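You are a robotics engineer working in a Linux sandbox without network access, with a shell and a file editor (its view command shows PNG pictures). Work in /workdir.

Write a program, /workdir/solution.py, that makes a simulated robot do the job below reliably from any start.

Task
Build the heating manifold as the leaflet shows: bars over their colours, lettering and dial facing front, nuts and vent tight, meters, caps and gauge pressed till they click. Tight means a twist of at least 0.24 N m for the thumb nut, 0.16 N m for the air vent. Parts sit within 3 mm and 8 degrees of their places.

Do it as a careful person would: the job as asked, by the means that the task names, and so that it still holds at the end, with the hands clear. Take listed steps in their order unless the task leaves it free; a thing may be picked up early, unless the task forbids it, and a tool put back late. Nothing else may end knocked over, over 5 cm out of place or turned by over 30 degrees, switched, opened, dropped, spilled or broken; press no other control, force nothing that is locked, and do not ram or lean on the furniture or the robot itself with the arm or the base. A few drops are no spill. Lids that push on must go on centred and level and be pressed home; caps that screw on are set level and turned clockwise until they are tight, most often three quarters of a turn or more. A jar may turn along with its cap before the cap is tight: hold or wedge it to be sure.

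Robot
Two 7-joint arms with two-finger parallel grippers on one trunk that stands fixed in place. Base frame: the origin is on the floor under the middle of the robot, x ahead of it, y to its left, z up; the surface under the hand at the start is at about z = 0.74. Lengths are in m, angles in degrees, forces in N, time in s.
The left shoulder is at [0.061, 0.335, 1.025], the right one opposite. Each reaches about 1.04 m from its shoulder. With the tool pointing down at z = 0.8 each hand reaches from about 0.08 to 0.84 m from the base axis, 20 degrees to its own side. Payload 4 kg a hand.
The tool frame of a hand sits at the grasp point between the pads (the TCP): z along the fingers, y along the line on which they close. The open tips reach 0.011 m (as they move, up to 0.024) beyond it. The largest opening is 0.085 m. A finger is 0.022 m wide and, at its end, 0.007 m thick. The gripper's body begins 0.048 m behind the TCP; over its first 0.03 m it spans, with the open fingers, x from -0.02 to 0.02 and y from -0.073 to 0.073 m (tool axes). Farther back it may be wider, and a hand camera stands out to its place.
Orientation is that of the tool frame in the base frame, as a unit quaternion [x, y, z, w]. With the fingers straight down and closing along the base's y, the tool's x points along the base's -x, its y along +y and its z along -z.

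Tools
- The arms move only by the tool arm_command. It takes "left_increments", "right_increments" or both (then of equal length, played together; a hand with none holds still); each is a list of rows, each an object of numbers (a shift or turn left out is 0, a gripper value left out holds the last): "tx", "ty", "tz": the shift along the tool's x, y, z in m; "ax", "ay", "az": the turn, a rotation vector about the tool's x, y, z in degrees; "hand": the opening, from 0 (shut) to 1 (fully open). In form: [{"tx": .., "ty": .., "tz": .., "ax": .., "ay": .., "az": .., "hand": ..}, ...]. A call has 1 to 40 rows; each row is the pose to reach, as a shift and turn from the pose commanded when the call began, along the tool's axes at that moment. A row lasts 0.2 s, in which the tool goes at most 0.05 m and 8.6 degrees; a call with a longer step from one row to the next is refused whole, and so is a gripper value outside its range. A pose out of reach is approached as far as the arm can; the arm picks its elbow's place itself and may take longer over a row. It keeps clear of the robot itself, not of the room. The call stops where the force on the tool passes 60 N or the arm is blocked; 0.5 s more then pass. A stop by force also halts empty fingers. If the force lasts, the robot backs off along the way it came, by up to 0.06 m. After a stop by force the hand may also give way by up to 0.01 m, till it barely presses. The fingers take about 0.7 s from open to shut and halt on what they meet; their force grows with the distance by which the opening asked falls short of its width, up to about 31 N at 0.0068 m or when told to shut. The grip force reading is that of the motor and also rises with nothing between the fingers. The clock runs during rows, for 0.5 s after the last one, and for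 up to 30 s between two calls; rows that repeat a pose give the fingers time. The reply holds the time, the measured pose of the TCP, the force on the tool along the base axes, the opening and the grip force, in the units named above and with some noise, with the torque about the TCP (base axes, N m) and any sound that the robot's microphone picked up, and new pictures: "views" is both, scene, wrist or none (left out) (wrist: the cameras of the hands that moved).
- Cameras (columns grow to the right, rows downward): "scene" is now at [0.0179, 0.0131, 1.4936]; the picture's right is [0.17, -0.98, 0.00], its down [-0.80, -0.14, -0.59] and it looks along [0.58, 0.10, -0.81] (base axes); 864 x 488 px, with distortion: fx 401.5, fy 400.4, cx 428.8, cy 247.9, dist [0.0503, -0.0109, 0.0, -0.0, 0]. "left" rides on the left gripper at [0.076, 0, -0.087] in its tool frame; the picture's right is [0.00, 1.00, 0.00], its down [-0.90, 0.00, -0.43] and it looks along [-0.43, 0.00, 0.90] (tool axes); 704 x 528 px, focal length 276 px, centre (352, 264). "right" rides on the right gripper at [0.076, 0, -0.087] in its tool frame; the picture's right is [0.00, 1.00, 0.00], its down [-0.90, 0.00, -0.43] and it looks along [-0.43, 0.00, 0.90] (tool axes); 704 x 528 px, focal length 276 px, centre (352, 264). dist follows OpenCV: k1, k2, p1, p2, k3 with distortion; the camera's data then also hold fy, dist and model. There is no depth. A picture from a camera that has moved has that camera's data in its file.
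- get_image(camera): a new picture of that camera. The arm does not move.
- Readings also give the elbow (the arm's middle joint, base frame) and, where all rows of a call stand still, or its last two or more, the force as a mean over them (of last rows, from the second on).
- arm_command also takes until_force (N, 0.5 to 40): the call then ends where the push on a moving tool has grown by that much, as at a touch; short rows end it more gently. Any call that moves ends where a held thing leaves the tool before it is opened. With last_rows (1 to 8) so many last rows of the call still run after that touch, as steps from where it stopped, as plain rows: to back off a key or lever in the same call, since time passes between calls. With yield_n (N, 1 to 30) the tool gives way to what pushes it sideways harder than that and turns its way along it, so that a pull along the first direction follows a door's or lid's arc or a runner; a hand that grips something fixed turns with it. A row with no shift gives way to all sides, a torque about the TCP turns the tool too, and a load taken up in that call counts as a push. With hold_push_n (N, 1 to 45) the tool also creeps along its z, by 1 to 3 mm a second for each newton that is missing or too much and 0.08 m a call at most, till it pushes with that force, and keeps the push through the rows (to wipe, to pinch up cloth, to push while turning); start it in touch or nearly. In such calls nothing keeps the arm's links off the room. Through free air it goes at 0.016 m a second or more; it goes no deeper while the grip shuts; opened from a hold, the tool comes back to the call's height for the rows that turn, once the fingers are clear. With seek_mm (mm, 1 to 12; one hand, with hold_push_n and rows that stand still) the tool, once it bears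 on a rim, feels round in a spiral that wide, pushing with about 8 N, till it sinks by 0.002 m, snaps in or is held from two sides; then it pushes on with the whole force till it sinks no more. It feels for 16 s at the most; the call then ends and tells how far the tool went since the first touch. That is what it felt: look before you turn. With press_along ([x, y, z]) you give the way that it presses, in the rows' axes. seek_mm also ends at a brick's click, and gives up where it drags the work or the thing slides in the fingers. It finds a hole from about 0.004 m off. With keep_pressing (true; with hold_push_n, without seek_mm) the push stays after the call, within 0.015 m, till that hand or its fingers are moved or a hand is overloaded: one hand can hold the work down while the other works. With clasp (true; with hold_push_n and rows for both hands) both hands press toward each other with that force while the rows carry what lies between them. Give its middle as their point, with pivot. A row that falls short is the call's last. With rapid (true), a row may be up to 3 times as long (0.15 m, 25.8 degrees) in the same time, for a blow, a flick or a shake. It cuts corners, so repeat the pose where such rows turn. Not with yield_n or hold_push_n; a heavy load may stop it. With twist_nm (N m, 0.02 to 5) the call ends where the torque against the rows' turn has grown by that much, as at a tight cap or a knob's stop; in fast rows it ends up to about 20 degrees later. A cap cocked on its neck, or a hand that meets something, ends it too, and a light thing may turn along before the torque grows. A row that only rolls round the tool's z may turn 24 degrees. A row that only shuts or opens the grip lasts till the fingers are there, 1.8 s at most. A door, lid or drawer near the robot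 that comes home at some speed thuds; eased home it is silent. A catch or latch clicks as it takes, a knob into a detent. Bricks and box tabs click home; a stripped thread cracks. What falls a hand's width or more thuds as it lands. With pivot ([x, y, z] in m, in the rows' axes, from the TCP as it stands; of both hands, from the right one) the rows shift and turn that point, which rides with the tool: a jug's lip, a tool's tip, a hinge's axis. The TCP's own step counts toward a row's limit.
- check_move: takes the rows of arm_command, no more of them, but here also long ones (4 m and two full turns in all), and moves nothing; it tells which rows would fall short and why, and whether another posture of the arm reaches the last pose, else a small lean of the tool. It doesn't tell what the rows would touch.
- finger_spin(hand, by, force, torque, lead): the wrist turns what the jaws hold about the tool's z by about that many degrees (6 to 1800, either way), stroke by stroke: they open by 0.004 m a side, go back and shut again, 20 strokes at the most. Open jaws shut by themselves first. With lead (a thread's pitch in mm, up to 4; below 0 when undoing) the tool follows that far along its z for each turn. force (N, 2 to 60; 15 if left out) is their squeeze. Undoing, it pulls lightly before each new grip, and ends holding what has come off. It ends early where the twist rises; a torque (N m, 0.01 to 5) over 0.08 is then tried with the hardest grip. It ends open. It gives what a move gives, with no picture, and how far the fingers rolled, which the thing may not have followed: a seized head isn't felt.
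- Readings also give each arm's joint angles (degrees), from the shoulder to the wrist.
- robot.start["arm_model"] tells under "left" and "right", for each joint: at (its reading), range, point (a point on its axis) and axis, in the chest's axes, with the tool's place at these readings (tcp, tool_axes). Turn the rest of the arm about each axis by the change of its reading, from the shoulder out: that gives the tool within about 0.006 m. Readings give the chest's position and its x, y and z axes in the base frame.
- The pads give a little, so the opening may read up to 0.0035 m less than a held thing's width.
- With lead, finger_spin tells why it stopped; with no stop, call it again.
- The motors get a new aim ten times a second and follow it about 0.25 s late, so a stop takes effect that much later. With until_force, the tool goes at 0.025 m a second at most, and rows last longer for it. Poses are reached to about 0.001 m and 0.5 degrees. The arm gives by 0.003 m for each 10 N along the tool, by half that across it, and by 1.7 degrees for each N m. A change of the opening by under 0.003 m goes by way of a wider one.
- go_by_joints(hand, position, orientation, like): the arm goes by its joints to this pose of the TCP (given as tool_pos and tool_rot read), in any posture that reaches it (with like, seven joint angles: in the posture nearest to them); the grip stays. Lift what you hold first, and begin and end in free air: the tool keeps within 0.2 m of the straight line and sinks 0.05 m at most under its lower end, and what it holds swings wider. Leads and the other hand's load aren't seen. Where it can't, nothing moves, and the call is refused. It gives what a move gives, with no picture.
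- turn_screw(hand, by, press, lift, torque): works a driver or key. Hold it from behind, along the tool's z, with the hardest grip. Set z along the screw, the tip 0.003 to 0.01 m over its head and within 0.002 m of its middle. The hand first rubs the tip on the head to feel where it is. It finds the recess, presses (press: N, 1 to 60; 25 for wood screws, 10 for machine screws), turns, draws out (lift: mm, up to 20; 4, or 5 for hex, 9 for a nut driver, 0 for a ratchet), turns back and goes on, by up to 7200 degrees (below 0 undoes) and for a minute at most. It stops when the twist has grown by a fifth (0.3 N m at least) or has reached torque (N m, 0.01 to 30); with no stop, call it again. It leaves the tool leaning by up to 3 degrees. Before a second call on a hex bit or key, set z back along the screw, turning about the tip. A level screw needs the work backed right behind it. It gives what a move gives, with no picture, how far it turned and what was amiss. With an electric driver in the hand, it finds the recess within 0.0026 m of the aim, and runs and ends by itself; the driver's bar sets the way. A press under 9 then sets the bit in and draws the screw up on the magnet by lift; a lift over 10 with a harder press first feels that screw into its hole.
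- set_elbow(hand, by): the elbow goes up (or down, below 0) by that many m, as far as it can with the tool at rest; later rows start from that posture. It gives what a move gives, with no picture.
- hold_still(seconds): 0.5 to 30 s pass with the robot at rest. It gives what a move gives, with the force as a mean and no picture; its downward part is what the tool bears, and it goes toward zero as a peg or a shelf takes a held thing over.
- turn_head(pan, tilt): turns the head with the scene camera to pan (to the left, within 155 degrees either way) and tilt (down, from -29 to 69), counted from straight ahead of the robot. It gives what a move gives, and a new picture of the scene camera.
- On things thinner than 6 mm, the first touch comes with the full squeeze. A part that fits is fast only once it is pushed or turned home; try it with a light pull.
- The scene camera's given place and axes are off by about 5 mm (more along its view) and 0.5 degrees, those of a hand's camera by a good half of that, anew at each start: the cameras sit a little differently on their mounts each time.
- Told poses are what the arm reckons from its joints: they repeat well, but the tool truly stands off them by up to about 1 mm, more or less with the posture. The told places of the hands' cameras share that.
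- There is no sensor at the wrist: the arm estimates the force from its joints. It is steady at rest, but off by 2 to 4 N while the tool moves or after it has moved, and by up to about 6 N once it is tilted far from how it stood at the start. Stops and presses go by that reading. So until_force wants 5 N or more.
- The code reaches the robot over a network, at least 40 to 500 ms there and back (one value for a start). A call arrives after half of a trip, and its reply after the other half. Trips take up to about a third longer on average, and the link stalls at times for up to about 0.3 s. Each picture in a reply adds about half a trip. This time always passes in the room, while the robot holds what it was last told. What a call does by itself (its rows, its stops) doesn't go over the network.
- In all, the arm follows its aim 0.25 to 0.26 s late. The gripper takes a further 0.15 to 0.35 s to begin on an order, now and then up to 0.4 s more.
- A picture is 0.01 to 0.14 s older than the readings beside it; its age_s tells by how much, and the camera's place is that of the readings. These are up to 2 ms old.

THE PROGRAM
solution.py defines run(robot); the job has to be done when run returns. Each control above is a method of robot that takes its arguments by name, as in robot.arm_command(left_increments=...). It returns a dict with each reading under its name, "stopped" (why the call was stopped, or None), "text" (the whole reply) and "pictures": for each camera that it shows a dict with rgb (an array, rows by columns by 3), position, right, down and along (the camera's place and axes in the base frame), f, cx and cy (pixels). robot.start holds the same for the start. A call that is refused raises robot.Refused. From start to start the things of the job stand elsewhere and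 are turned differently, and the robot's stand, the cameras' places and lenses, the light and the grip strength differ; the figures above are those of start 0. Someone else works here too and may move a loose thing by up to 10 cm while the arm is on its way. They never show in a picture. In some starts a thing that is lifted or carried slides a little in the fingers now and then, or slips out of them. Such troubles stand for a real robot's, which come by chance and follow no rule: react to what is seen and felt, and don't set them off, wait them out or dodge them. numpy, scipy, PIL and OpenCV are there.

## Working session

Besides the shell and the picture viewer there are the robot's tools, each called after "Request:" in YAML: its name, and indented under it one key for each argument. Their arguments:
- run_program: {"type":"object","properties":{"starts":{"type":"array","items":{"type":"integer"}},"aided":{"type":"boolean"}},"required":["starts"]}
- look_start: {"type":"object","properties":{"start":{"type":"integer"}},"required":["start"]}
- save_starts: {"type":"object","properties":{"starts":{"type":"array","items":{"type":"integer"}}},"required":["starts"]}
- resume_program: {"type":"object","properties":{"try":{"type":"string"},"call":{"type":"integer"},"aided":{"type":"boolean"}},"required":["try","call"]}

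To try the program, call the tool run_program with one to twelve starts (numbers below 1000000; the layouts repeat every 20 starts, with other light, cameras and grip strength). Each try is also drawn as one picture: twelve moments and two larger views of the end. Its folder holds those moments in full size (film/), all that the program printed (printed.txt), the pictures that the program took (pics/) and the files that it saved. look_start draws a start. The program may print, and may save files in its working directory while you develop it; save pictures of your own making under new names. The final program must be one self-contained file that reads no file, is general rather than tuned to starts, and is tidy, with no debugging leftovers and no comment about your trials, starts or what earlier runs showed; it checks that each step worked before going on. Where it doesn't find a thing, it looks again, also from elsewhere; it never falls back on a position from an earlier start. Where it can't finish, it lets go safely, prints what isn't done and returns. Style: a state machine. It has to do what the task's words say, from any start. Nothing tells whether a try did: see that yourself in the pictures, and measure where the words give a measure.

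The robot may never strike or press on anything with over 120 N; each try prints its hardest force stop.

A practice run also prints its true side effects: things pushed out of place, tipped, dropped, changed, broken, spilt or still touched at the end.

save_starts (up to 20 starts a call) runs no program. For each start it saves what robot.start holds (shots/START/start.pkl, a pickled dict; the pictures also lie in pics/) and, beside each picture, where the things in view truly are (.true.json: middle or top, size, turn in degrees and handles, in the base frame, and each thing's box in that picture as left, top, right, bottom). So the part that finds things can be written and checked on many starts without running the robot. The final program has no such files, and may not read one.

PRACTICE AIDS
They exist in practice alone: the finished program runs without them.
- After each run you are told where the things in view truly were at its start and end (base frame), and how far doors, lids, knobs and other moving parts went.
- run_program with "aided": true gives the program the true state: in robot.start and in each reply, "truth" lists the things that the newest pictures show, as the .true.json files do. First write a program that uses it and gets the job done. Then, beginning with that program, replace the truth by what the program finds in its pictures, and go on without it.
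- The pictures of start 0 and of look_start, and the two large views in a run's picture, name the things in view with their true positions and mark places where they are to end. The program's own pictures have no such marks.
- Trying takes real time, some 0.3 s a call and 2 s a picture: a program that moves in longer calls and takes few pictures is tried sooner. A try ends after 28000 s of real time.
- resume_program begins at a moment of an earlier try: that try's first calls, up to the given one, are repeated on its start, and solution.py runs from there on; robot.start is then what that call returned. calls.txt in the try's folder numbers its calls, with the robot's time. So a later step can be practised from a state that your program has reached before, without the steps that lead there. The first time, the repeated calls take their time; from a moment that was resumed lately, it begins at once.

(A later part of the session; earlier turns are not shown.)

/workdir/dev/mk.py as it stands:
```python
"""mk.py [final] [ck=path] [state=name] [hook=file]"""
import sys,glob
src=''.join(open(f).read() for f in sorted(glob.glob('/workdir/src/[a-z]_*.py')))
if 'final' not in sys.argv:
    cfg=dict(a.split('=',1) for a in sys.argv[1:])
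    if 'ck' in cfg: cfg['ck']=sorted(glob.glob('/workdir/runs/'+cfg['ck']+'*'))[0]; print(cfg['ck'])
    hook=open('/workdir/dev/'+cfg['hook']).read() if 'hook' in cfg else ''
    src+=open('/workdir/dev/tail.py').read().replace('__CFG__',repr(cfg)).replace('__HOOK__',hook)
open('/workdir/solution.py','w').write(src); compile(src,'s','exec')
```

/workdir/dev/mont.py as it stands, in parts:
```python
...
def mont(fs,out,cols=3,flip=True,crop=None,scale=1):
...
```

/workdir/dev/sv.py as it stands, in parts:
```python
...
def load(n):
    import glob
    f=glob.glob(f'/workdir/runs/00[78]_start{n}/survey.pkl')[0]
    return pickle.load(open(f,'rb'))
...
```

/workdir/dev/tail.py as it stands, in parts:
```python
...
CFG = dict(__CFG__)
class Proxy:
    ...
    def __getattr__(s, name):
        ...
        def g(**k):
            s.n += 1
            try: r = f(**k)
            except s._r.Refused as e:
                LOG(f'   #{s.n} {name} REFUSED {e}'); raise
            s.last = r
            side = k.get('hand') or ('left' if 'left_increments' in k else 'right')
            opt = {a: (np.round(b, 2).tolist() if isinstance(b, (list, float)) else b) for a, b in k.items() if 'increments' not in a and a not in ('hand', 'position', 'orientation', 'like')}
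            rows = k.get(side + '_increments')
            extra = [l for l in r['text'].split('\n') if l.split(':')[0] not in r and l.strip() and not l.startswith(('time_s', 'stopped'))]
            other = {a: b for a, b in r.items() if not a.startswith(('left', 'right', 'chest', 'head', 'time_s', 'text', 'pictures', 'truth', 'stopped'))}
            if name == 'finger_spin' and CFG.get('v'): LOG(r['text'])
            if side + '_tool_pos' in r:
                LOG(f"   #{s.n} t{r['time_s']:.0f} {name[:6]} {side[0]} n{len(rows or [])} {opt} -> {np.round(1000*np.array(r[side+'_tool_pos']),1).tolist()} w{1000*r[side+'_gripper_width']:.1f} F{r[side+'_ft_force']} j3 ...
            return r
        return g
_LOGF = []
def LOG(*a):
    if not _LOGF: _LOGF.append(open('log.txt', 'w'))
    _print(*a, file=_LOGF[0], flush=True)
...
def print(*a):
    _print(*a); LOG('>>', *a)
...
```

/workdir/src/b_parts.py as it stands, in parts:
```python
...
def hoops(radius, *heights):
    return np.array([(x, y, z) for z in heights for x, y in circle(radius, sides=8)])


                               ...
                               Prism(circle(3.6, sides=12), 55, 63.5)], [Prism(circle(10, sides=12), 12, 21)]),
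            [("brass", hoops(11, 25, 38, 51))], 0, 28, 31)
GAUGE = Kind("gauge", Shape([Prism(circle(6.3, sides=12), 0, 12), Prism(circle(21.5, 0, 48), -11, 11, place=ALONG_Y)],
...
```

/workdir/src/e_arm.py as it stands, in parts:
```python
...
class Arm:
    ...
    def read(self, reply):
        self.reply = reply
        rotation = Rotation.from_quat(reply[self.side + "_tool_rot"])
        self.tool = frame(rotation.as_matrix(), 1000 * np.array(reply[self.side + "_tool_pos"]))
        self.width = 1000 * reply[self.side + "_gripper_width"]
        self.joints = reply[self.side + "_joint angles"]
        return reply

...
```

View /workdir/runs/011_start0/film.png

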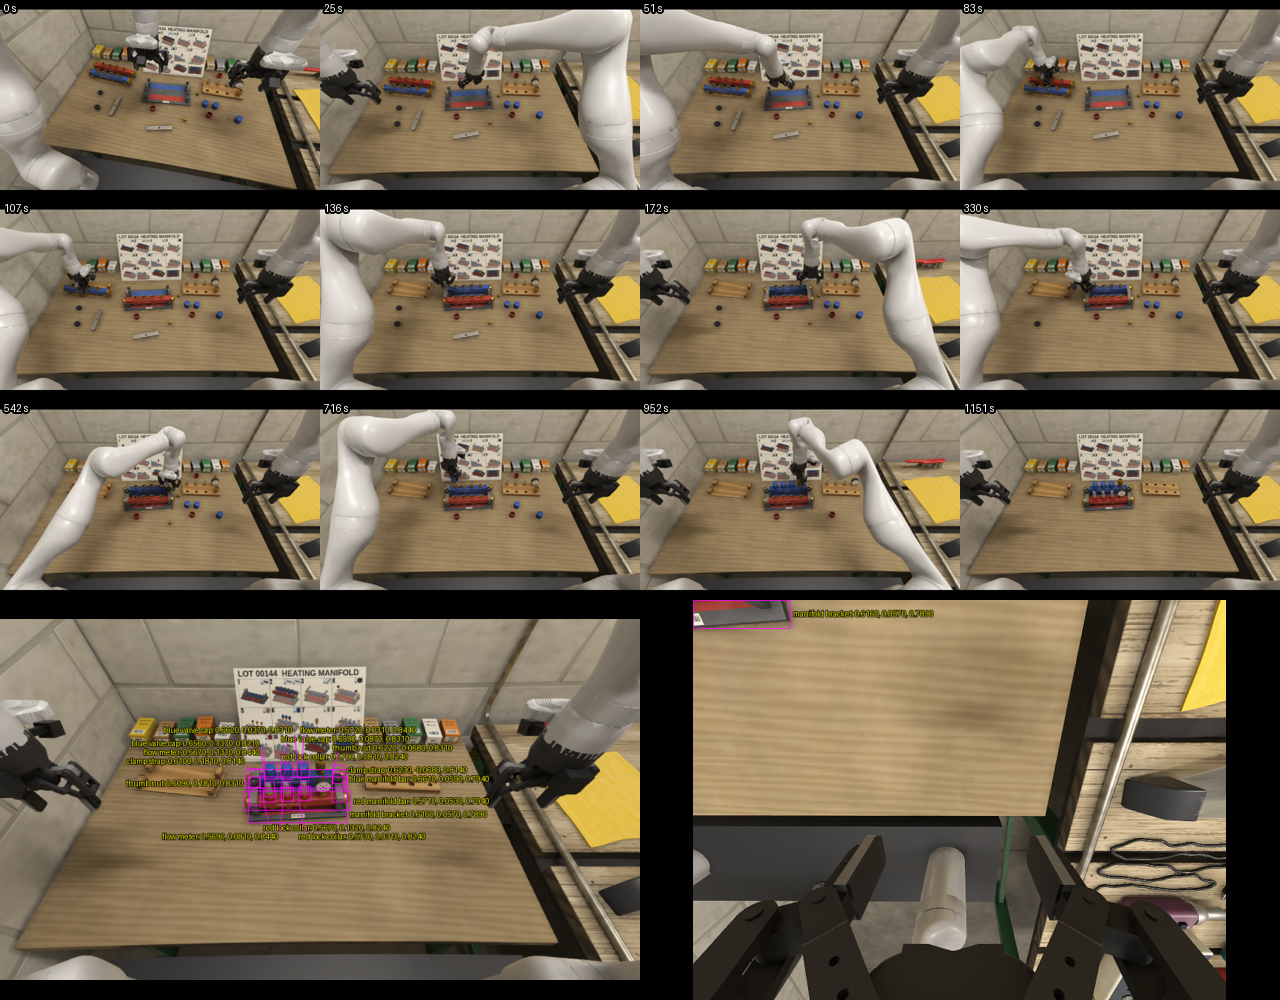

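```bash
cd /workdir; ls runs/011_start0/pics | grep png | tr '\n' ' '; ls start0 start0/pics shots/0 shots/0/pics; cat dev/mont.py
```

```text
112_left.png 114_left.png 117_left.png 119_left.png 132_left.png 134_right.png 137_right.png 139_right.png 145_right.png 147_left.png 150_left.png 152_left.png 157_left.png 159_right.png 163_right.png 165_right.png 170_right.png 172_left.png 175_left.png 177_left.png 184_left.png 186_right.png 189_right.png 191_right.png 198_right.png 199_right.png 202_right.png 204_right.png 211_right.png 212_right.png 215_right.png 217_right.png 227_right.png 228_right.png 231_right.png 233_right.png 239_right.png 240_right.png 243_right.png 245_right.png 252_right.png 253_right.png 256_right.png 258_right.png 264_right.png 266_left.png 269_left.png 271_left.png 277_left.png 279_right.png 282_right.png 284_right.png 289_right.png 290_right.png 293_right.png 295_right.png 302_right.png 303_right.png 306_right.png 308_right.png 314_right.png shots/0:
pics
start.pkl

shots/0/pics:
000_left.json
000_left.png
000_left.true.json
000_right.json
000_right.png
000_right.true.json
000_scene.json
000_scene.png
000_scene.true.json

start0:
pics

start0/pics:
000_left.json
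000_left.png
000_right.json
000_right.png
000_scene.json
000_scene.png
import cv2,glob,numpy as np,sys,os
def mont(fs,out,cols=3,flip=True,crop=None,scale=1):
    ims=[]
    for f in fs:
        im=cv2.imread(f)
        if crop: im=im[crop[1]:crop[3],crop[0]:crop[2]]
        if flip: im=im[::-1,::-1]
        im=cv2.resize(im,None,fx=scale,fy=scale,interpolation=cv2.INTER_CUBIC if scale>1 else cv2.INTER_AREA).copy()
        cv2.putText(im,os.path.basename(f)[:-4],(5,20),0,0.6,(0,255,255),2); ims.append(im)
    H=max(i.shape[0] for i in ims);W=max(i.shape[1] for i in ims)
    ims=[np.pad(i,((0,H-i.shape[0]),(0,W-i.shape[1]),(0,0))) for i in ims]
    while len(ims)%cols: ims.append(np.zeros_like(ims[0]))
    cv2.imwrite(out,np.vstack([np.hstack(ims[i:i+cols]) for i in range(0,len(ims),cols)]))
```

```bash
cd /workdir; python3 -c "
import sys; sys.path.insert(0,'dev')
from mont import mont
p='runs/011_start0/pics/'
mont([p+x+'.png' for x in ['119_left','132_left','139_right','145_right','177_left','184_left','217_right','227_right','233_right','271_left','308_right','314_right']],'pics/m.png',cols=4,flip=True,crop=(172,130,532,450),scale=1.1)"
```

```text
(no output)
```

View /workdir/pics/m.png

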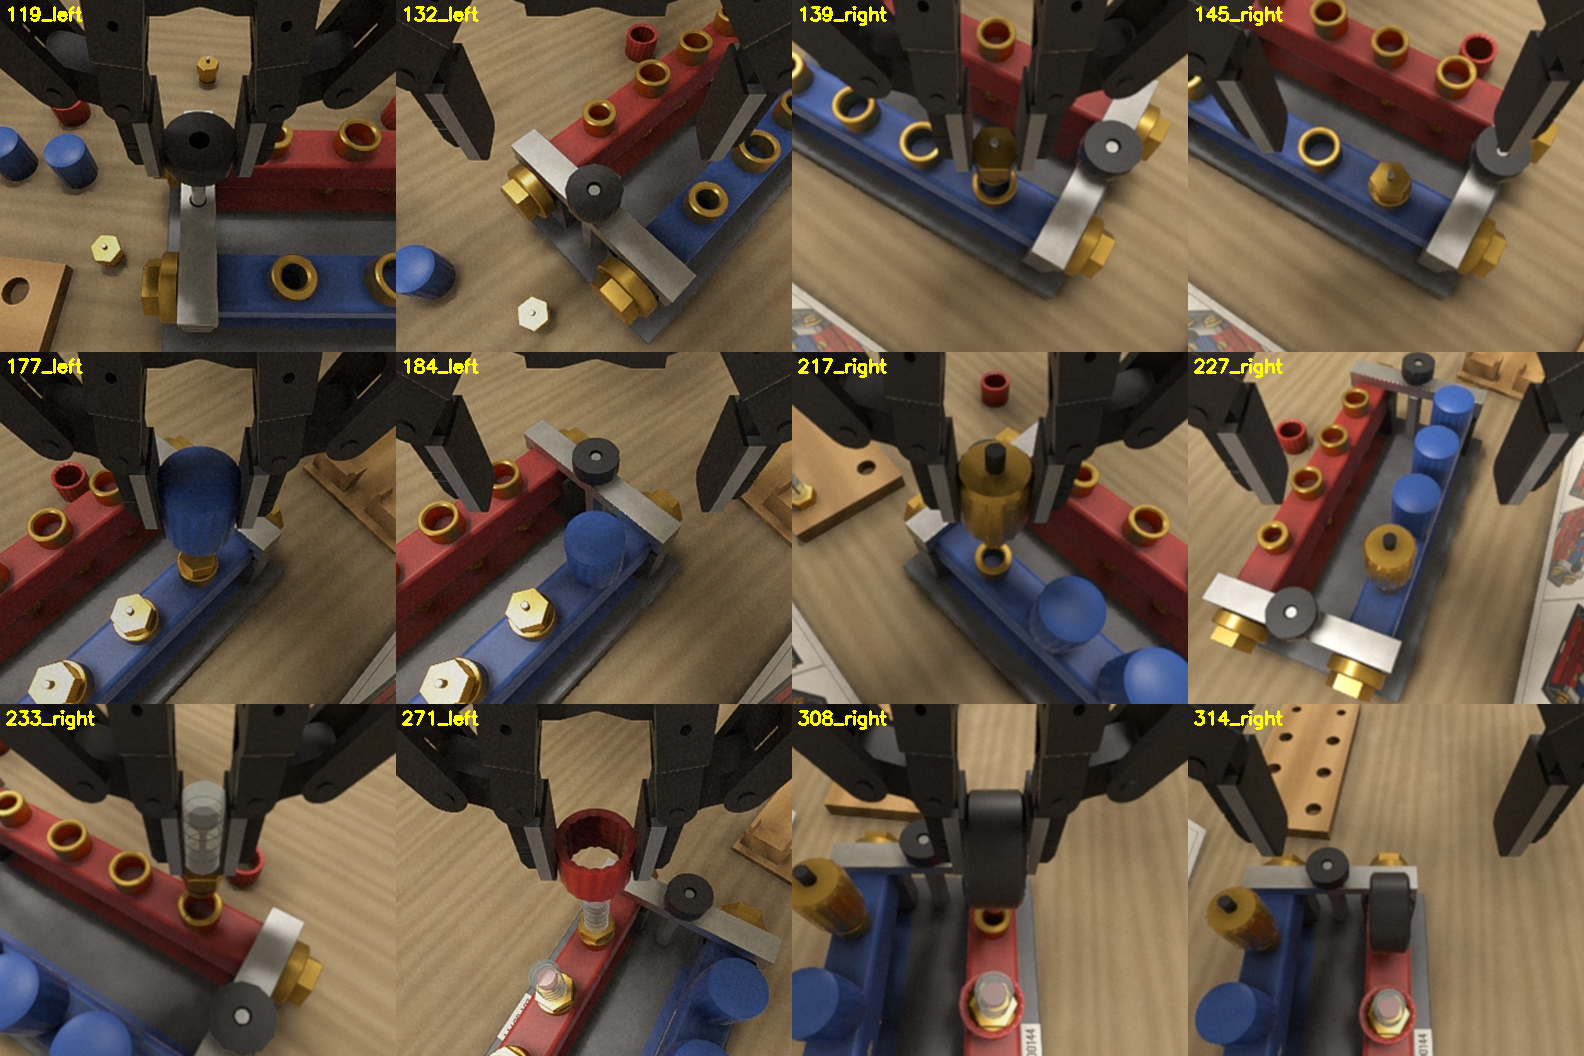

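```bash
cd /workdir; python3 -c "
import json
t=json.load(open('shots/0/pics/000_scene.true.json'))
print(type(t), t.keys() if isinstance(t,dict) else len(t))
L=t if isinstance(t,list) else t.get('things') or list(t.values())[0]
for x in L[:3]: print(x)
print([x['name'] for x in L])
"; cat runs/011_start0/printed.txt | head; tail -3 runs/011_start0/calls.txt | cut -c1-200; du -sh runs; df -h /workdir | tail -1
```

```text
<class 'dict'> dict_keys(['time_s', 'things'])
{'name': 'manifold bracket', 'centre': [0.616, 0.057, 0.789], 'size': [0.3, 0.164, 0.098], 'yaw': -87.0, 'tilt': 0, 'foot_top_z': [0.74, 0.838], 'box': [383, 185, 515, 261]}
{'name': 'red manifold bar', 'centre': [0.738, 0.44, 0.78], 'size': [0.312, 0.041, 0.064], 'yaw': -97.0, 'tilt': 0, 'foot_top_z': [0.748, 0.812], 'box': [250, 142, 368, 181]}
{'name': 'blue manifold bar', 'centre': [0.666, 0.449, 0.78], 'size': [0.312, 0.041, 0.064], 'yaw': -97.0, 'tilt': 0, 'foot_top_z': [0.748, 0.812], 'box': [234, 160, 357, 201]}
['manifold bracket', 'red manifold bar', 'blue manifold bar', 'clamp strap', 'clamp strap', 'red lock collar', 'valve insert', 'red lock collar', 'valve insert', 'red lock collar', 'valve insert', 'thumb nut', 'thumb nut', 'flow meter', 'blue valve cap', 'flow meter']
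269 1144.7 s arm_command
270 1146.3 s arm_command
271 1150.7 s arm_command
550M	runs
/dev/vda        252G  2.1G   80G   3% /
```

```bash
cd /workdir; cp -r src src_v1; python3 - <<'E'
import re
p='src/b_parts.py'; s=open(p).read()
s=s.replace('hoops(11, 25, 38, 51))], 0, 28, 31)','hoops(11, 25, 38, 51))], 0, 31, 31)')
open(p,'w').write(s)
p='dev/tail.py'; s=open(p).read()
s=s.replace("            if name == 'finger_spin' and CFG.get('v'): LOG(r['text'])\n","""            if r.get('truth'): TRUTH(r['truth'])
""")
s=s.replace("_LOGF = []","""_SEEN = []
def TRUTH(t):
    things = t['things'] if isinstance(t, dict) and 'things' in t else t
    if isinstance(things, dict): things = [x for v in things.values() for x in (v['things'] if isinstance(v, dict) else v)]
    for x in things:
        if 'centre' not in x: continue
        key = (x['name'], np.r_[1000 * np.array(x['centre']), x['yaw'], x['tilt']])
        if not any(n == key[0] and abs(v - key[1])[:3].max() < 1.5 and abs(v[4] - key[1][4]) < 2 for n, v in _SEEN):
            _SEEN.append(key); LOG('        T', key[0], np.round(key[1]).astype(int).tolist())
_LOGF = []""")
open(p,'w').write(s)
E
python3 dev/mk.py
```

```text
(no output)
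```

Request:
run_program:
  starts: [3,4,5,6,7,8,9,10,11,12]
  aided: true

```text
start 3: the program ran to its end; ended at 660 s after 107 calls; force stops 0; side effects: none; picture: runs/012_start3/film.png
truly, at the start (base frame, m): manifold bracket middle [0.408, 0.132, 0.789], turned -165.0 degrees; red manifold bar middle [0.729, 0.401, 0.78], turned -87.0 degrees; blue manifold bar middle [0.658, 0.397, 0.78], turned -87.0 degrees; clamp strap middle [0.65, 0.027, 0.748], turned 42.0 degrees; clamp strap middle [0.438, 0.393, 0.748], turned -42.0 degrees; red lock collar middle [0.421, -0.117, 0.752], turned 107.0 degrees; valve insert middle [0.498, -0.084, 0.755], turned 162.0 degrees; red lock collar middle [0.657, -0.513, 0.752], turned 167.0 degrees; valve insert middle [0.621, -0.091, 0.755], turned 92.0 degrees; red lock collar middle [0.388, -0.434, 0.752], turned -59.0 degrees; valve insert middle [0.566, -0.434, 0.755], turned -85.0 degrees; thumb nut middle [0.581, 0.332, 0.749], turned -94.0 degrees; thumb nut middle [0.464, 0.291, 0.749], turned -79.0 degrees; flow meter middle [0.722, -0.233, 0.775], turned -85.0 degrees; blue valve cap middle [0.564, -0.247, 0.759], turned -97.0 degrees; flow meter middle [0.727, -0.292, 0.775], turned -85.0 degrees
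truly, at the end (base frame, m): manifold bracket middle [0.409, 0.132, 0.789], turned -165.0 degrees; red manifold bar middle [0.397, 0.175, 0.794], turned -165.0 degrees; blue manifold bar middle [0.42, 0.088, 0.794], turned -165.0 degrees; clamp strap middle [0.529, 0.164, 0.814], turned 15.0 degrees; clamp strap middle [0.287, 0.1, 0.814], turned -165.0 degrees; red lock collar middle [0.421, -0.117, 0.752], turned 107.0 degrees; valve insert middle [0.496, 0.108, 0.828], turned 134.0 degrees; red lock collar middle [0.657, -0.513, 0.752], turned 167.0 degrees; valve insert middle [0.621, -0.091, 0.755], turned 92.0 degrees; red lock collar middle [0.388, -0.434, 0.752], turned -59.0 degrees; valve insert middle [0.566, -0.434, 0.755], turned -85.0 degrees; thumb nut middle [0.288, 0.1, 0.831], turned 154.0 degrees; thumb nut middle [0.529, 0.164, 0.831], turned 172.0 degrees; flow meter middle [0.722, -0.233, 0.775], turned -85.0 degrees; blue valve cap middle [0.564, -0.247, 0.759], turned -97.0 degrees; flow meter middle [0.727, -0.292, 0.775], turned -85.0 degrees
setback: not there

start 4: the program ran to its end; ended at 131 s after 46 calls; force stops 0; side effects: mf return is still touched; picture: runs/012_start4/film.png
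truly, at the start (base frame, m): manifold bracket middle [0.492, -0.035, 0.789], turned 88.0 degrees; red manifold bar middle [0.746, 0.295, 0.78], turned -90.0 degrees; blue manifold bar middle [0.674, 0.295, 0.78], turned -90.0 degrees; clamp strap middle [0.44, 0.17, 0.748], turned -86.0 degrees; clamp strap middle [0.59, 0.199, 0.748], turned -26.0 degrees; red lock collar middle [0.374, -0.372, 0.752], turned -91.0 degrees; valve insert middle [0.824, -0.366, 0.755], turned 40.0 degrees; red lock collar middle [0.724, -0.063, 0.752], turned -176.0 degrees; valve insert middle [0.665, -0.059, 0.755], turned -53.0 degrees; red lock collar middle [0.463, -0.394, 0.752], turned 138.0 degrees; valve insert middle [0.757, -0.16, 0.755], turned 35.0 degrees; thumb nut middle [0.429, 0.307, 0.749], turned -126.0 degrees; thumb nut middle [0.59, 0.317, 0.749], turned -146.0 degrees; flow meter middle [0.73, -0.288, 0.775], turned -90.0 degrees; blue valve cap middle [0.502, -0.287, 0.759], turned -99.0 degrees; flow meter middle [0.729, -0.348, 0.775], turned -90.0 degrees
truly, at the end (base frame, m): manifold bracket middle [0.492, -0.035, 0.789], turned 88.0 degrees; red manifold bar middle [0.536, -0.036, 0.794], turned 88.0 degrees; blue manifold bar middle [0.447, -0.033, 0.794], turned 88.0 degrees; clamp strap middle [0.44, 0.17, 0.748], turned -86.0 degrees; clamp strap middle [0.59, 0.199, 0.748], turned -26.0 degrees; red lock collar middle [0.374, -0.372, 0.752], turned -91.0 degrees; valve insert middle [0.824, -0.366, 0.755], turned 40.0 degrees; red lock collar middle [0.724, -0.063, 0.752], turned -176.0 degrees; valve insert middle [0.665, -0.059, 0.755], turned -53.0 degrees; red lock collar middle [0.463, -0.394, 0.752], turned 138.0 degrees; valve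 insert middle [0.757, -0.16, 0.755], turned 35.0 degrees; thumb nut middle [0.429, 0.307, 0.749], turned -126.0 degrees; thumb nut middle [0.59, 0.317, 0.749], turned -146.0 degrees; flow meter middle [0.73, -0.288, 0.775], turned -90.0 degrees; blue valve cap middle [0.502, -0.287, 0.759], turned -99.0 degrees; flow meter middle [0.729, -0.348, 0.775], turned -90.0 degrees
setback: the left arm fell short of its goal

start 5: the program ran to its end; ended at 682 s after 137 calls; force stops 0; side effects: none; picture: runs/012_start5/film.png
truly, at the start (base frame, m): manifold bracket middle [0.572, 0.041, 0.789], turned -88.0 degrees; red manifold bar middle [0.733, 0.396, 0.78], turned -94.0 degrees; blue manifold bar middle [0.661, 0.4, 0.78], turned -94.0 degrees; clamp strap middle [0.404, 0.081, 0.748], turned -136.0 degrees; clamp strap middle [0.49, 0.283, 0.748], turned -4.0 degrees; red lock collar middle [0.554, -0.425, 0.752], turned 115.0 degrees; valve insert middle [0.492, -0.278, 0.755], turned 47.0 degrees; red lock collar middle [0.737, 0.024, 0.752], turned -145.0 degrees; valve insert middle [0.806, -0.271, 0.755], turned -172.0 degrees; red lock collar middle [0.674, -0.481, 0.752], turned 35.0 degrees; valve insert middle [0.714, 0.138, 0.755], turned -103.0 degrees; thumb nut middle [0.472, 0.396, 0.749], turned -120.0 degrees; thumb nut middle [0.538, 0.489, 0.749], turned -69.0 degrees; flow meter middle [0.731, -0.175, 0.775], turned -90.0 degrees; blue valve cap middle [0.511, -0.201, 0.759], turned 54.0 degrees; flow meter middle [0.732, -0.235, 0.775], turned -90.0 degrees
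truly, at the end (base frame, m): manifold bracket middle [0.572, 0.041, 0.789], turned -88.0 degrees; red manifold bar middle [0.528, 0.039, 0.794], turned -88.0 degrees; blue manifold bar middle [0.617, 0.042, 0.794], turned -88.0 degrees; clamp strap middle [0.577, -0.085, 0.814], turned -88.0 degrees; clamp strap middle [0.569, 0.165, 0.814], turned 92.0 degrees; red lock collar middle [0.554, -0.425, 0.752], turned 115.0 degrees; valve insert middle [0.617, 0.07, 0.828], turned 151.0 degrees; red lock collar middle [0.737, 0.024, 0.752], turned -145.0 degrees; valve insert middle [0.618, 0.02, 0.828], turned -148.0 degrees; red lock collar middle [0.674, -0.481, 0.752], turned 35.0 degrees; valve insert middle [0.615, 0.12, 0.828], turned -149.0 degrees; thumb nut middle [0.568, 0.165, 0.831], turned -165.0 degrees; thumb nut middle [0.577, -0.084, 0.831], turned -121.0 degrees; blue valve cap middle [0.51, -0.21, 0.759], turned 56.0 degrees; flow meter middle [0.732, -0.235, 0.775], turned -90.0 degrees; blue valve cap middle [0.579, -0.218, 0.759], turned -99.0 degrees
setback: stopped in row 8 (left hand): the held thing left the tool; the commanded pose is now the measured one

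start 6: the program ran to its end; ended at 775 s after 163 calls; force stops 0; side effects: none; picture: runs/012_start6/film.png
truly, at the start (base frame, m): manifold bracket middle [0.577, 0.062, 0.789], turned -92.0 degrees; red manifold bar middle [0.748, 0.447, 0.78], turned -80.0 degrees; blue manifold bar middle [0.677, 0.435, 0.78], turned -80.0 degrees; clamp strap middle [0.367, 0.219, 0.748], turned -107.0 degrees; clamp strap middle [0.498, 0.311, 0.748], turned -33.0 degrees; red lock collar middle [0.445, 0.101, 0.752], turned 98.0 degrees; valve insert middle [0.717, -0.471, 0.755], turned -37.0 degrees; red lock collar middle [0.435, -0.008, 0.752], turned 13.0 degrees; valve insert middle [0.722, -0.012, 0.755], turned -62.0 degrees; red lock collar middle [0.325, -0.123, 0.752], turned -119.0 degrees; valve insert middle [0.343, -0.007, 0.755], turned -4.0 degrees; thumb nut middle [0.391, 0.366, 0.749], turned -129.0 degrees; thumb nut middle [0.572, 0.411, 0.749], turned -116.0 degrees; flow meter middle [0.747, -0.204, 0.775], turned -94.0 degrees; blue valve cap middle [0.522, -0.153, 0.759], turned -58.0 degrees; flow meter middle [0.743, -0.264, 0.775], turned -94.0 degrees
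truly, at the end (base frame, m): manifold bracket middle [0.577, 0.062, 0.789], turned -92.0 degrees; red manifold bar middle [0.532, 0.064, 0.794], turned -92.0 degrees; blue manifold bar middle [0.622, 0.06, 0.794], turned -92.0 degrees; clamp strap middle [0.573, -0.062, 0.814], turned -92.0 degrees; clamp strap middle [0.582, 0.187, 0.814], turned -92.0 degrees; red lock collar middle [0.445, 0.101, 0.752], turned 98.0 degrees; valve insert middle [0.622, 0.038, 0.828], turned 87.0 degrees; red lock collar middle [0.435, -0.008, 0.752], turned 13.0 degrees; red lock collar middle [0.325, -0.123, 0.752], turned -119.0 degrees; valve insert middle [0.623, 0.089, 0.828], turned 28.0 degrees; thumb nut middle [0.572, -0.063, 0.831], turned -164.0 degrees; thumb nut middle [0.582, 0.187, 0.831], turned -167.0 degrees; flow meter middle [0.747, -0.204, 0.775], turned -94.0 degrees; blue valve cap middle [0.625, 0.138, 0.831], turned -61.0 degrees; flow meter middle [0.743, -0.264, 0.775], turned -94.0 degrees; blue valve cap middle [0.623, 0.088, 0.831], turned -49.0 degrees
setback: stopped in row 14 (right hand): the held thing left the tool; the commanded pose is now the measured one

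start 7: the program ran to its end; ended at 624 s after 98 calls; force stops 0; side effects: none; picture: runs/012_start7/film.png
truly, at the start (base frame, m): manifold bracket middle [0.45, 0.115, 0.789], turned -102.0 degrees; red manifold bar middle [0.782, 0.339, 0.78], turned -90.0 degrees; blue manifold bar middle [0.71, 0.339, 0.78], turned -90.0 degrees; clamp strap middle [0.52, 0.333, 0.748], turned 101.0 degrees; clamp strap middle [0.686, 0.131, 0.748], turned 76.0 degrees; red lock collar middle [0.62, -0.085, 0.752], turned -176.0 degrees; valve insert middle [0.878, -0.343, 0.755], turned 45.0 degrees; red lock collar middle [0.608, -0.002, 0.752], turned -104.0 degrees; valve insert middle [0.701, -0.027, 0.755], turned -151.0 degrees; red lock collar middle [0.604, -0.265, 0.752], turned -104.0 degrees; valve insert middle [0.557, -0.221, 0.755], turned 83.0 degrees; thumb nut middle [0.534, 0.489, 0.749], turned -65.0 degrees; thumb nut middle [0.597, 0.479, 0.749], turned -85.0 degrees; flow meter middle [0.782, -0.175, 0.775], turned -90.0 degrees; blue valve cap middle [0.591, -0.155, 0.759], turned -65.0 degrees; flow meter middle [0.782, -0.235, 0.775], turned -90.0 degrees
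truly, at the end (base frame, m): manifold bracket middle [0.45, 0.115, 0.789], turned -102.0 degrees; red manifold bar middle [0.406, 0.124, 0.794], turned -102.0 degrees; blue manifold bar middle [0.494, 0.105, 0.794], turned -102.0 degrees; clamp strap middle [0.477, 0.237, 0.814], turned 78.0 degrees; clamp strap middle [0.424, -0.007, 0.814], turned 78.0 degrees; red lock collar middle [0.62, -0.085, 0.752], turned -176.0 degrees; red lock collar middle [0.608, -0.002, 0.752], turned -104.0 degrees; valve insert middle [0.701, -0.027, 0.755], turned -151.0 degrees; red lock collar middle [0.604, -0.265, 0.752], turned -104.0 degrees; valve insert middle [0.557, -0.221, 0.755], turned 83.0 degrees; thumb nut middle [0.476, 0.237, 0.831], turned -125.0 degrees; thumb nut middle [0.423, -0.008, 0.831], turned -153.0 degrees; flow meter middle [0.782, -0.175, 0.775], turned -90.0 degrees; blue valve cap middle [0.591, -0.155, 0.759], turned -65.0 degrees; flow meter middle [0.782, -0.235, 0.775], turned -90.0 degrees; blue valve cap middle [0.53, -0.129, 0.759], turned -85.0 degrees
setback: not there

start 8: the program ran to its end; ended at 686 s after 97 calls; force stops 0; side effects: none; picture: runs/012_start8/film.png
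truly, at the start (base frame, m): manifold bracket middle [0.48, 0.028, 0.789], turned 39.0 degrees; red manifold bar middle [0.786, 0.275, 0.78], turned -94.0 degrees; blue manifold bar middle [0.714, 0.28, 0.78], turned -94.0 degrees; clamp strap middle [0.454, 0.411, 0.748], turned -168.0 degrees; clamp strap middle [0.554, 0.302, 0.748], turned 100.0 degrees; red lock collar middle [0.507, -0.263, 0.752], turned 152.0 degrees; valve insert middle [0.459, -0.368, 0.755], turned 61.0 degrees; red lock collar middle [0.884, -0.411, 0.752], turned 86.0 degrees; valve insert middle [0.765, 0.019, 0.755], turned 161.0 degrees; red lock collar middle [0.439, -0.304, 0.752], turned 103.0 degrees; valve insert middle [0.682, -0.344, 0.755], turned -31.0 degrees; thumb nut middle [0.566, 0.399, 0.749], turned -96.0 degrees; thumb nut middle [0.618, 0.423, 0.749], turned -107.0 degrees; flow meter middle [0.782, -0.225, 0.775], turned -90.0 degrees; blue valve cap middle [0.637, -0.236, 0.759], turned 19.0 degrees; flow meter middle [0.782, -0.285, 0.775], turned -90.0 degrees
truly, at the end (base frame, m): manifold bracket middle [0.479, 0.028, 0.789], turned 39.0 degrees; red manifold bar middle [0.508, -0.007, 0.794], turned 39.0 degrees; blue manifold bar middle [0.452, 0.063, 0.794], turned 39.0 degrees; clamp strap middle [0.575, 0.107, 0.814], turned -141.0 degrees; clamp strap middle [0.383, -0.051, 0.814], turned 40.0 degrees; red lock collar middle [0.507, -0.263, 0.752], turned 152.0 degrees; valve insert middle [0.459, -0.368, 0.755], turned 61.0 degrees; red lock collar middle [0.884, -0.411, 0.752], turned 86.0 degrees; valve insert middle [0.765, 0.019, 0.755], turned 161.0 degrees; red lock collar middle [0.439, -0.304, 0.752], turned 103.0 degrees; valve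 insert middle [0.682, -0.344, 0.755], turned -31.0 degrees; thumb nut middle [0.382, -0.051, 0.831], turned 176.0 degrees; thumb nut middle [0.576, 0.107, 0.831], turned 157.0 degrees; flow meter middle [0.782, -0.225, 0.775], turned -90.0 degrees; blue valve cap middle [0.637, -0.236, 0.759], turned 19.0 degrees; flow meter middle [0.782, -0.285, 0.775], turned -90.0 degrees
setback: not there

start 9: the program ran to its end; ended at 650 s after 114 calls; force stops 0; side effects: none; picture: runs/012_start9/film.png
truly, at the start (base frame, m): manifold bracket middle [0.549, 0.049, 0.789], turned 67.0 degrees; red manifold bar middle [0.746, 0.395, 0.78], turned -90.0 degrees; blue manifold bar middle [0.674, 0.395, 0.78], turned -90.0 degrees; clamp strap middle [0.513, 0.555, 0.748], turned -165.0 degrees; clamp strap middle [0.551, 0.315, 0.748], turned -24.0 degrees; red lock collar middle [0.371, -0.285, 0.752], turned 170.0 degrees; valve insert middle [0.715, 0.07, 0.755], turned 141.0 degrees; red lock collar middle [0.83, -0.231, 0.752], turned -81.0 degrees; valve insert middle [0.734, -0.081, 0.755], turned -19.0 degrees; red lock collar middle [0.469, -0.393, 0.752], turned -8.0 degrees; valve insert middle [0.83, -0.282, 0.755], turned 29.0 degrees; thumb nut middle [0.433, 0.456, 0.749], turned -77.0 degrees; thumb nut middle [0.455, 0.352, 0.749], turned -103.0 degrees; flow meter middle [0.733, -0.201, 0.775], turned -96.0 degrees; blue valve cap middle [0.505, -0.172, 0.759], turned -57.0 degrees; flow meter middle [0.726, -0.261, 0.775], turned -96.0 degrees
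truly, at the end (base frame, m): manifold bracket middle [0.548, 0.049, 0.789], turned 67.0 degrees; red manifold bar middle [0.59, 0.032, 0.794], turned 67.0 degrees; blue manifold bar middle [0.507, 0.066, 0.794], turned 67.0 degrees; clamp strap middle [0.597, 0.164, 0.814], turned 67.0 degrees; clamp strap middle [0.499, -0.066, 0.814], turned -113.0 degrees; red lock collar middle [0.371, -0.285, 0.752], turned 170.0 degrees; valve insert middle [0.477, -0.006, 0.828], turned 127.0 degrees; red lock collar middle [0.83, -0.231, 0.752], turned -81.0 degrees; valve insert middle [0.734, -0.081, 0.755], turned -19.0 degrees; red lock collar middle [0.469, -0.393, 0.752], turned -8.0 degrees; valve insert middle [0.83, -0.282, 0.755], turned 29.0 degrees; thumb nut middle [0.597, 0.165, 0.831], turned -150.0 degrees; thumb nut middle [0.5, -0.066, 0.831], turned -158.0 degrees; flow meter middle [0.733, -0.201, 0.775], turned -96.0 degrees; blue valve cap middle [0.505, -0.172, 0.759], turned -57.0 degrees; flow meter middle [0.726, -0.261, 0.775], turned -96.0 degrees
setback: not there

start 10: the program ran to its end; ended at 1017 s after 262 calls; force stops 0; side effects: none; picture: runs/012_start10/film.png
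truly, at the start (base frame, m): manifold bracket middle [0.63, -0.044, 0.789], turned -88.0 degrees; red manifold bar middle [0.791, 0.29, 0.78], turned -90.0 degrees; blue manifold bar middle [0.719, 0.29, 0.78], turned -90.0 degrees; clamp strap middle [0.47, 0.111, 0.748], turned 14.0 degrees; clamp strap middle [0.763, -0.006, 0.748], turned 12.0 degrees; red lock collar middle [0.541, -0.465, 0.752], turned 113.0 degrees; valve insert middle [0.458, -0.092, 0.755], turned -64.0 degrees; red lock collar middle [0.444, -0.376, 0.752], turned 71.0 degrees; valve insert middle [0.791, -0.115, 0.755], turned -129.0 degrees; red lock collar middle [0.659, -0.555, 0.752], turned 89.0 degrees; valve insert middle [0.831, -0.399, 0.755], turned -131.0 degrees; thumb nut middle [0.625, 0.231, 0.749], turned -12.0 degrees; thumb nut middle [0.654, 0.348, 0.749], turned -59.0 degrees; flow meter middle [0.76, -0.279, 0.775], turned -90.0 degrees; blue valve cap middle [0.63, -0.275, 0.759], turned -66.0 degrees; flow meter middle [0.76, -0.339, 0.775], turned -90.0 degrees
truly, at the end (base frame, m): manifold bracket middle [0.631, -0.045, 0.789], turned -88.0 degrees; red manifold bar middle [0.586, -0.045, 0.794], turned -88.0 degrees; blue manifold bar middle [0.676, -0.044, 0.794], turned -88.0 degrees; clamp strap middle [0.627, 0.08, 0.814], turned 92.0 degrees; clamp strap middle [0.526, -0.159, 0.784], turned 81.0 degrees; red lock collar middle [0.586, -0.017, 0.824], turned -168.0 degrees; valve insert middle [0.675, -0.016, 0.828], turned -88.0 degrees; red lock collar middle [0.584, 0.032, 0.824], turned 133.0 degrees; valve insert middle [0.673, 0.034, 0.828], turned -88.0 degrees; red lock collar middle [0.587, -0.067, 0.824], turned 167.0 degrees; thumb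 nut middle [0.626, 0.08, 0.831], turned -24.0 degrees; thumb nut middle [0.635, -0.17, 0.837], turned -165.0 degrees; flow meter middle [0.583, 0.033, 0.844], turned -87.0 degrees; blue valve cap middle [0.673, 0.034, 0.831], turned -22.0 degrees; flow meter middle [0.585, -0.017, 0.844], turned -28.0 degrees; blue valve cap middle [0.675, -0.016, 0.831], turned -40.0 degrees

start 11: the program ran to its end; ended at 159 s after 60 calls; force stops 0; side effects: none; picture: runs/012_start11/film.png
truly, at the start (base frame, m): manifold bracket middle [0.572, 0.059, 0.789], turned -91.0 degrees; red manifold bar middle [0.754, 0.448, 0.78], turned -85.0 degrees; blue manifold bar middle [0.682, 0.442, 0.78], turned -85.0 degrees; clamp strap middle [0.459, 0.382, 0.748], turned 114.0 degrees; clamp strap middle [0.725, 0.028, 0.748], turned -150.0 degrees; red lock collar middle [0.485, -0.189, 0.752], turned 147.0 degrees; valve insert middle [0.781, -0.344, 0.755], turned -153.0 degrees; red lock collar middle [0.789, -0.23, 0.752], turned 111.0 degrees; valve insert middle [0.414, 0.057, 0.755], turned -18.0 degrees; red lock collar middle [0.403, -0.323, 0.752], turned -82.0 degrees; valve insert middle [0.497, -0.264, 0.755], turned -108.0 degrees; thumb nut middle [0.462, 0.462, 0.749], turned -52.0 degrees; thumb nut middle [0.567, 0.456, 0.749], turned -170.0 degrees; flow meter middle [0.723, -0.166, 0.775], turned -92.0 degrees; blue valve cap middle [0.585, -0.131, 0.759], turned -89.0 degrees; flow meter middle [0.721, -0.226, 0.775], turned -92.0 degrees
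truly, at the end (base frame, m): manifold bracket middle [0.572, 0.059, 0.789], turned -91.0 degrees; red manifold bar middle [0.527, 0.06, 0.794], turned -91.0 degrees; blue manifold bar middle [0.616, 0.057, 0.794], turned -91.0 degrees; clamp strap middle [0.455, 0.394, 0.75], turned -66.0 degrees; clamp strap middle [0.574, 0.183, 0.814], turned -91.0 degrees; red lock collar middle [0.485, -0.189, 0.752], turned 147.0 degrees; valve insert middle [0.781, -0.344, 0.755], turned -153.0 degrees; red lock collar middle [0.789, -0.23, 0.752], turned 111.0 degrees; valve insert middle [0.414, 0.057, 0.755], turned -18.0 degrees; red lock collar middle [0.403, -0.323, 0.752], turned -82.0 degrees; valve insert middle [0.497, -0.264, 0.755], turned -108.0 degrees; thumb nut middle [0.462, 0.462, 0.749], turned -52.0 degrees; thumb nut middle [0.567, 0.456, 0.749], turned -170.0 degrees; flow meter middle [0.723, -0.166, 0.775], turned -92.0 degrees; blue valve cap middle [0.585, -0.131, 0.759], turned -89.0 degrees; flow meter middle [0.721, -0.226, 0.775], turned -92.0 degrees
setback: stopped in row 2 (left hand): the held thing left the tool; the commanded pose is now the measured one

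start 12: the program ran to its end; ended at 127 s after 46 calls; force stops 0; side effects: none; picture: runs/012_start12/film.png
truly, at the start (base frame, m): manifold bracket middle [0.586, -0.035, 0.789], turned 96.0 degrees; red manifold bar middle [0.798, 0.319, 0.78], turned -90.0 degrees; blue manifold bar middle [0.726, 0.319, 0.78], turned -90.0 degrees; clamp strap middle [0.536, 0.161, 0.748], turned 82.0 degrees; clamp strap middle [0.493, 0.268, 0.748], turned 107.0 degrees; red lock collar middle [0.742, -0.543, 0.752], turned 0.0 degrees; valve insert middle [0.454, -0.419, 0.755], turned 8.0 degrees; red lock collar middle [0.515, -0.478, 0.752], turned -126.0 degrees; valve insert middle [0.838, -0.339, 0.755], turned 11.0 degrees; red lock collar middle [0.807, -0.503, 0.752], turned 109.0 degrees; valve insert middle [0.428, -0.288, 0.755], turned 73.0 degrees; thumb nut middle [0.556, 0.378, 0.749], turned -125.0 degrees; thumb nut middle [0.661, 0.271, 0.749], turned 55.0 degrees; flow meter middle [0.758, -0.247, 0.775], turned -88.0 degrees; blue valve cap middle [0.557, -0.289, 0.759], turned 9.0 degrees; flow meter middle [0.76, -0.307, 0.775], turned -88.0 degrees
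truly, at the end (base frame, m): manifold bracket middle [0.586, -0.035, 0.789], turned 96.0 degrees; red manifold bar middle [0.631, -0.031, 0.794], turned 96.0 degrees; blue manifold bar middle [0.541, -0.04, 0.794], turned 96.0 degrees; clamp strap middle [0.536, 0.161, 0.748], turned 82.0 degrees; clamp strap middle [0.493, 0.268, 0.748], turned 107.0 degrees; red lock collar middle [0.742, -0.543, 0.752], turned 0.0 degrees; valve insert middle [0.454, -0.419, 0.755], turned 8.0 degrees; red lock collar middle [0.515, -0.478, 0.752], turned -126.0 degrees; valve insert middle [0.838, -0.339, 0.755], turned 11.0 degrees; red lock collar middle [0.807, -0.503, 0.752], turned 109.0 degrees; valve insert middle [0.428, -0.288, 0.755], turned 73.0 degrees; thumb nut middle [0.556, 0.378, 0.749], turned -125.0 degrees; thumb nut middle [0.661, 0.271, 0.749], turned 55.0 degrees; flow meter middle [0.758, -0.247, 0.775], turned -88.0 degrees; blue valve cap middle [0.557, -0.289, 0.759], turned 9.0 degrees; flow meter middle [0.76, -0.307, 0.775], turned -88.0 degrees
setback: no plan
```

```bash
cd /workdir; cat > dev/lg.sh <<'E'
#!/bin/bash
# lg.sh run n  : last n lines, compact
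tail -n ${2:-8} /workdir/runs/$1/log.txt | sed -e 's/arm_co //' -e "s/'until_force'/uf/" -e "s/{'views': 'wrist'}/pic/" -e 's/ {} / /' -e 's/(\(left\|right\) hand)//' | cut -c1-${3:-170}
E
chmod +x dev/lg.sh; for s in 3 4 5 6 7 8 9 11 12; do echo "== $s"; dev/lg.sh 012_start$s 9; done
```

```text
== 3
   #103 t649 l n1 -> [496.3, 107.9, 851.8] w33.9 F[0.5, 0.5, 2.2] j3,7 -16,9   
   #104 t650 l n4 -> [496.3, 107.8, 873.6] w33.9 F[-0.6, 1.1, 0.5] j3,7 -16,9   
   #105 t652 l n2 pic -> [496.3, 107.7, 893.3] w85.3 F[-0.8, 1.6, 1.1] j3,7 -16,10   
[105] choose insert 1
     plan insert 2 right 13.4 thing [621.5, -91.5, 740.0, 0.6, 0.0] lean 0 cpu 0.2
[105] approach insert 2
   #106 t656 l n13 -> [349.1, 407.9, 1070.7] w85.3 F[1.4, 0.4, -0.9] j3,7 2,15   
   #107 t660 r n15 pic -> [621.8, -91.8, 818.6] w85.3 F[1.1, -0.1, 0.4] j3,7 -14,-0   
>> setback: not there
== 4
[42] release blue bar
   #43 t124 l n1 -> [447.0, -34.0, 812.9] w46.4 F[-0.7, -2.1, 1.8] j3,7 -29,29   
   #44 t125 l n6 -> [446.7, -34.6, 856.3] w46.7 F[0.6, -0.2, 1.7] j3,7 -30,30   
   #45 t126 l n2 pic -> [446.3, -34.3, 875.9] w85.3 F[-0.3, -0.1, 1.6] j3,7 -31,31   
[45] choose blue bar
     plan strap 1 left 78.2 thing [441.3, 169.6, 740.0, 4.1, 0.0] lean -30 cpu 0.1
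[45] approach strap 1
   #46 t131 l n19 pic -> [432.0, 165.1, 811.9] w86.7 F[0.3, -1.6, 15.9] j3,7 41,-58   
>> setback: the left arm fell short of its goal
== 5
   #133 t675 l n2 -> [511.9, -201.7, 805.9] w48.0 F[-2.4, 0.6, -0.6] j3,7 -10,-8   
   #134 t677 l n6 {uf: 12} -> [511.6, -200.2, 779.8] w48.0 F[-1.8, -2.5, 1.0] j3,7 -10,-8   
   #135 t678 l n1 pic -> [511.8, -200.3, 780.2] w34.1 F[-1.0, -1.8, 1.4] j3,7 -10,-8   
        T blue valve cap [511, -201, 781, 54, 0]
   #136 t680 l n4 -> [511.2, -200.8, 801.8] w34.1 F[0.1, -1.6, -1.6] j3,7 -10,-8   
[136] carry cap 1
        T blue valve cap [510, -210, 759, 56, 0]
   #137 t682 l n14 pic -> [538.5, -122.3, 908.0] w0.0 F[-0.8, 2.0, 0.4] j3,7 -10,-3 @ 8 : the held thing left the tool  
>> setback: stopped in row 8 : the held thing left the tool; the commanded pose is now the measured one
== 6
     fit approach d [-0.1, 0.0, -0.0, 0.0, 0.0] at [515.8, -335.4, 739.6] q0.89
[158] grasp cap 3
   #159 t766 r n2 -> [515.8, -336.0, 803.2] w47.3 F[1.3, 1.8, 0.1] j3,7 -13,-11   
   #160 t768 r n5 {uf: 12} -> [515.9, -335.5, 778.8] w47.3 F[1.0, -0.4, 1.5] j3,7 -13,-12   
   #161 t770 r n1 pic -> [515.7, -335.5, 778.8] w33.3 F[1.0, 0.0, 0.3] j3,7 -13,-12   
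   #162 t771 r n4 -> [516.2, -335.1, 800.1] w33.3 F[1.0, 0.5, -0.1] j3,7 -14,-11   
[162] carry cap 3
   #163 t774 r n17 pic -> [599.3, -44.1, 914.7] w0.0 F[-0.6, 3.0, -0.2] j3,7 -26,6 @ 14 : the held thing left the tool {'heard': 'thud'} 
>> setback: stopped in row 14 : the held thing left the tool; the commanded pose is now the measured one
== 7
   #94 t610 l n3 -> [422.5, -6.9, 872.4] w45.2 F[0.0, 0.4, 0.4] j3,7 -42,99   
   #95 t611 l n2 pic -> [423.1, -7.2, 892.1] w85.3 F[-0.5, 0.2, -1.4] j3,7 -43,100   
[95] choose thumb nut 2
     plan insert 1 right 15.7 thing [700.1, -28.9, 740.0, 0.1, 0.0] lean 0 cpu 0.2
[95] approach insert 1
   #96 t618 l n27 -> [354.4, 347.5, 1064.3] w85.3 F[1.4, -1.2, 1.1] j3,7 -12,15   
   #97 t619 l n2 -> [350.2, 371.7, 1069.7] w85.3 F[0.9, -1.8, -0.8] j3,7 -10,9   
   #98 t624 r n18 pic -> [698.1, -28.3, 816.3] w85.3 F[-0.3, 0.2, 0.9] j3,7 -4,4   
>> setback: not there
== 8
[93] release thumb nut 2
   #94 t679 l n1 -> [577.4, 106.5, 847.3] w45.1 F[1.4, -0.8, 1.4] j3,7 -15,38   
   #95 t681 l n3 -> [577.4, 106.7, 869.2] w45.1 F[1.4, 0.7, 0.1] j3,7 -16,38   
   #96 t682 l n2 pic -> [577.5, 106.6, 888.7] w85.3 F[1.9, 0.7, -0.8] j3,7 -16,38   
[96] choose thumb nut 2
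     plan insert 1 left 16.9 thing [766.9, 19.4, 740.0, 15.7, 0.0] lean -10 cpu 0.1
[96] approach insert 1
   #97 t686 l n12 pic -> [762.5, 20.5, 819.5] w85.3 F[0.9, -0.9, 0.6] j3,7 -1,-11   
>> setback: not there
== 9
   #110 t639 l n1 -> [476.7, -5.9, 850.1] w34.1 F[0.6, 0.0, 1.0] j3,7 -10,8   
   #111 t640 l n4 -> [477.2, -6.5, 873.9] w34.1 F[1.2, -0.2, -1.3] j3,7 -10,8   
   #112 t642 l n2 pic -> [476.8, -6.3, 893.6] w85.3 F[0.4, -0.7, -1.5] j3,7 -10,9   
[112] choose insert 1
     plan insert 2 right 16.5 thing [734.0, -81.5, 740.0, 15.0, 0.0] lean 0 cpu 0.1
[112] approach insert 2
   #113 t646 l n17 -> [349.7, 444.4, 1071.9] w85.3 F[-0.5, -0.7, 0.4] j3,7 15,22   
   #114 t650 r n17 pic -> [733.7, -81.1, 817.4] w85.3 F[0.0, 1.4, -1.0] j3,7 -27,18   
>> setback: not there
== 11
[55] grasp strap 2
   #56 t154 l n2 -> [458.5, 381.9, 784.1] w33.9 F[-1.5, 1.7, 2.5] j3,7 5,-11   
   #57 t155 l n4 {uf: 12} -> [459.2, 382.2, 767.1] w33.9 F[0.9, 0.1, 2.3] j3,7 4,-10   
   #58 t157 l n1 pic -> [459.3, 382.5, 767.1] w19.8 F[0.2, -0.4, 2.8] j3,7 4,-10   
        T clamp strap [454, 395, 750, -66, 90]
   #59 t158 l n4 -> [459.3, 382.6, 789.8] w0.0 F[-0.2, -1.6, 3.1] j3,7 5,-10   
[59] carry strap 2
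   #60 t159 l n17 pic -> [459.7, 382.5, 797.0] w0.0 F[0.2, 0.3, 2.2] j3,7 5,-10 @ 2 : the held thing left the tool  
>> setback: stopped in row 2 : the held thing left the tool; the commanded pose is now the measured one
== 12
        T blue manifold bar [541, -40, 794, 96, 0]
   #43 t122 l n7 {uf: 8} -> [540.8, -39.7, 812.6] w32.1 F[0.6, 0.1, -2.7] j3,7 -41,24   
[43] fasten blue bar
[43] release blue bar
   #44 t124 l n1 -> [540.8, -39.7, 811.4] w46.3 F[1.3, 0.4, 1.2] j3,7 -41,23   
   #45 t125 l n6 -> [541.6, -39.7, 855.3] w46.3 F[1.5, -0.3, 0.9] j3,7 -44,24   
   #46 t127 l n2 pic -> [541.4, -39.4, 874.9] w85.3 F[1.7, -0.1, -0.8] j3,7 -44,25   
[46] choose blue bar
>> setback: no plan
```

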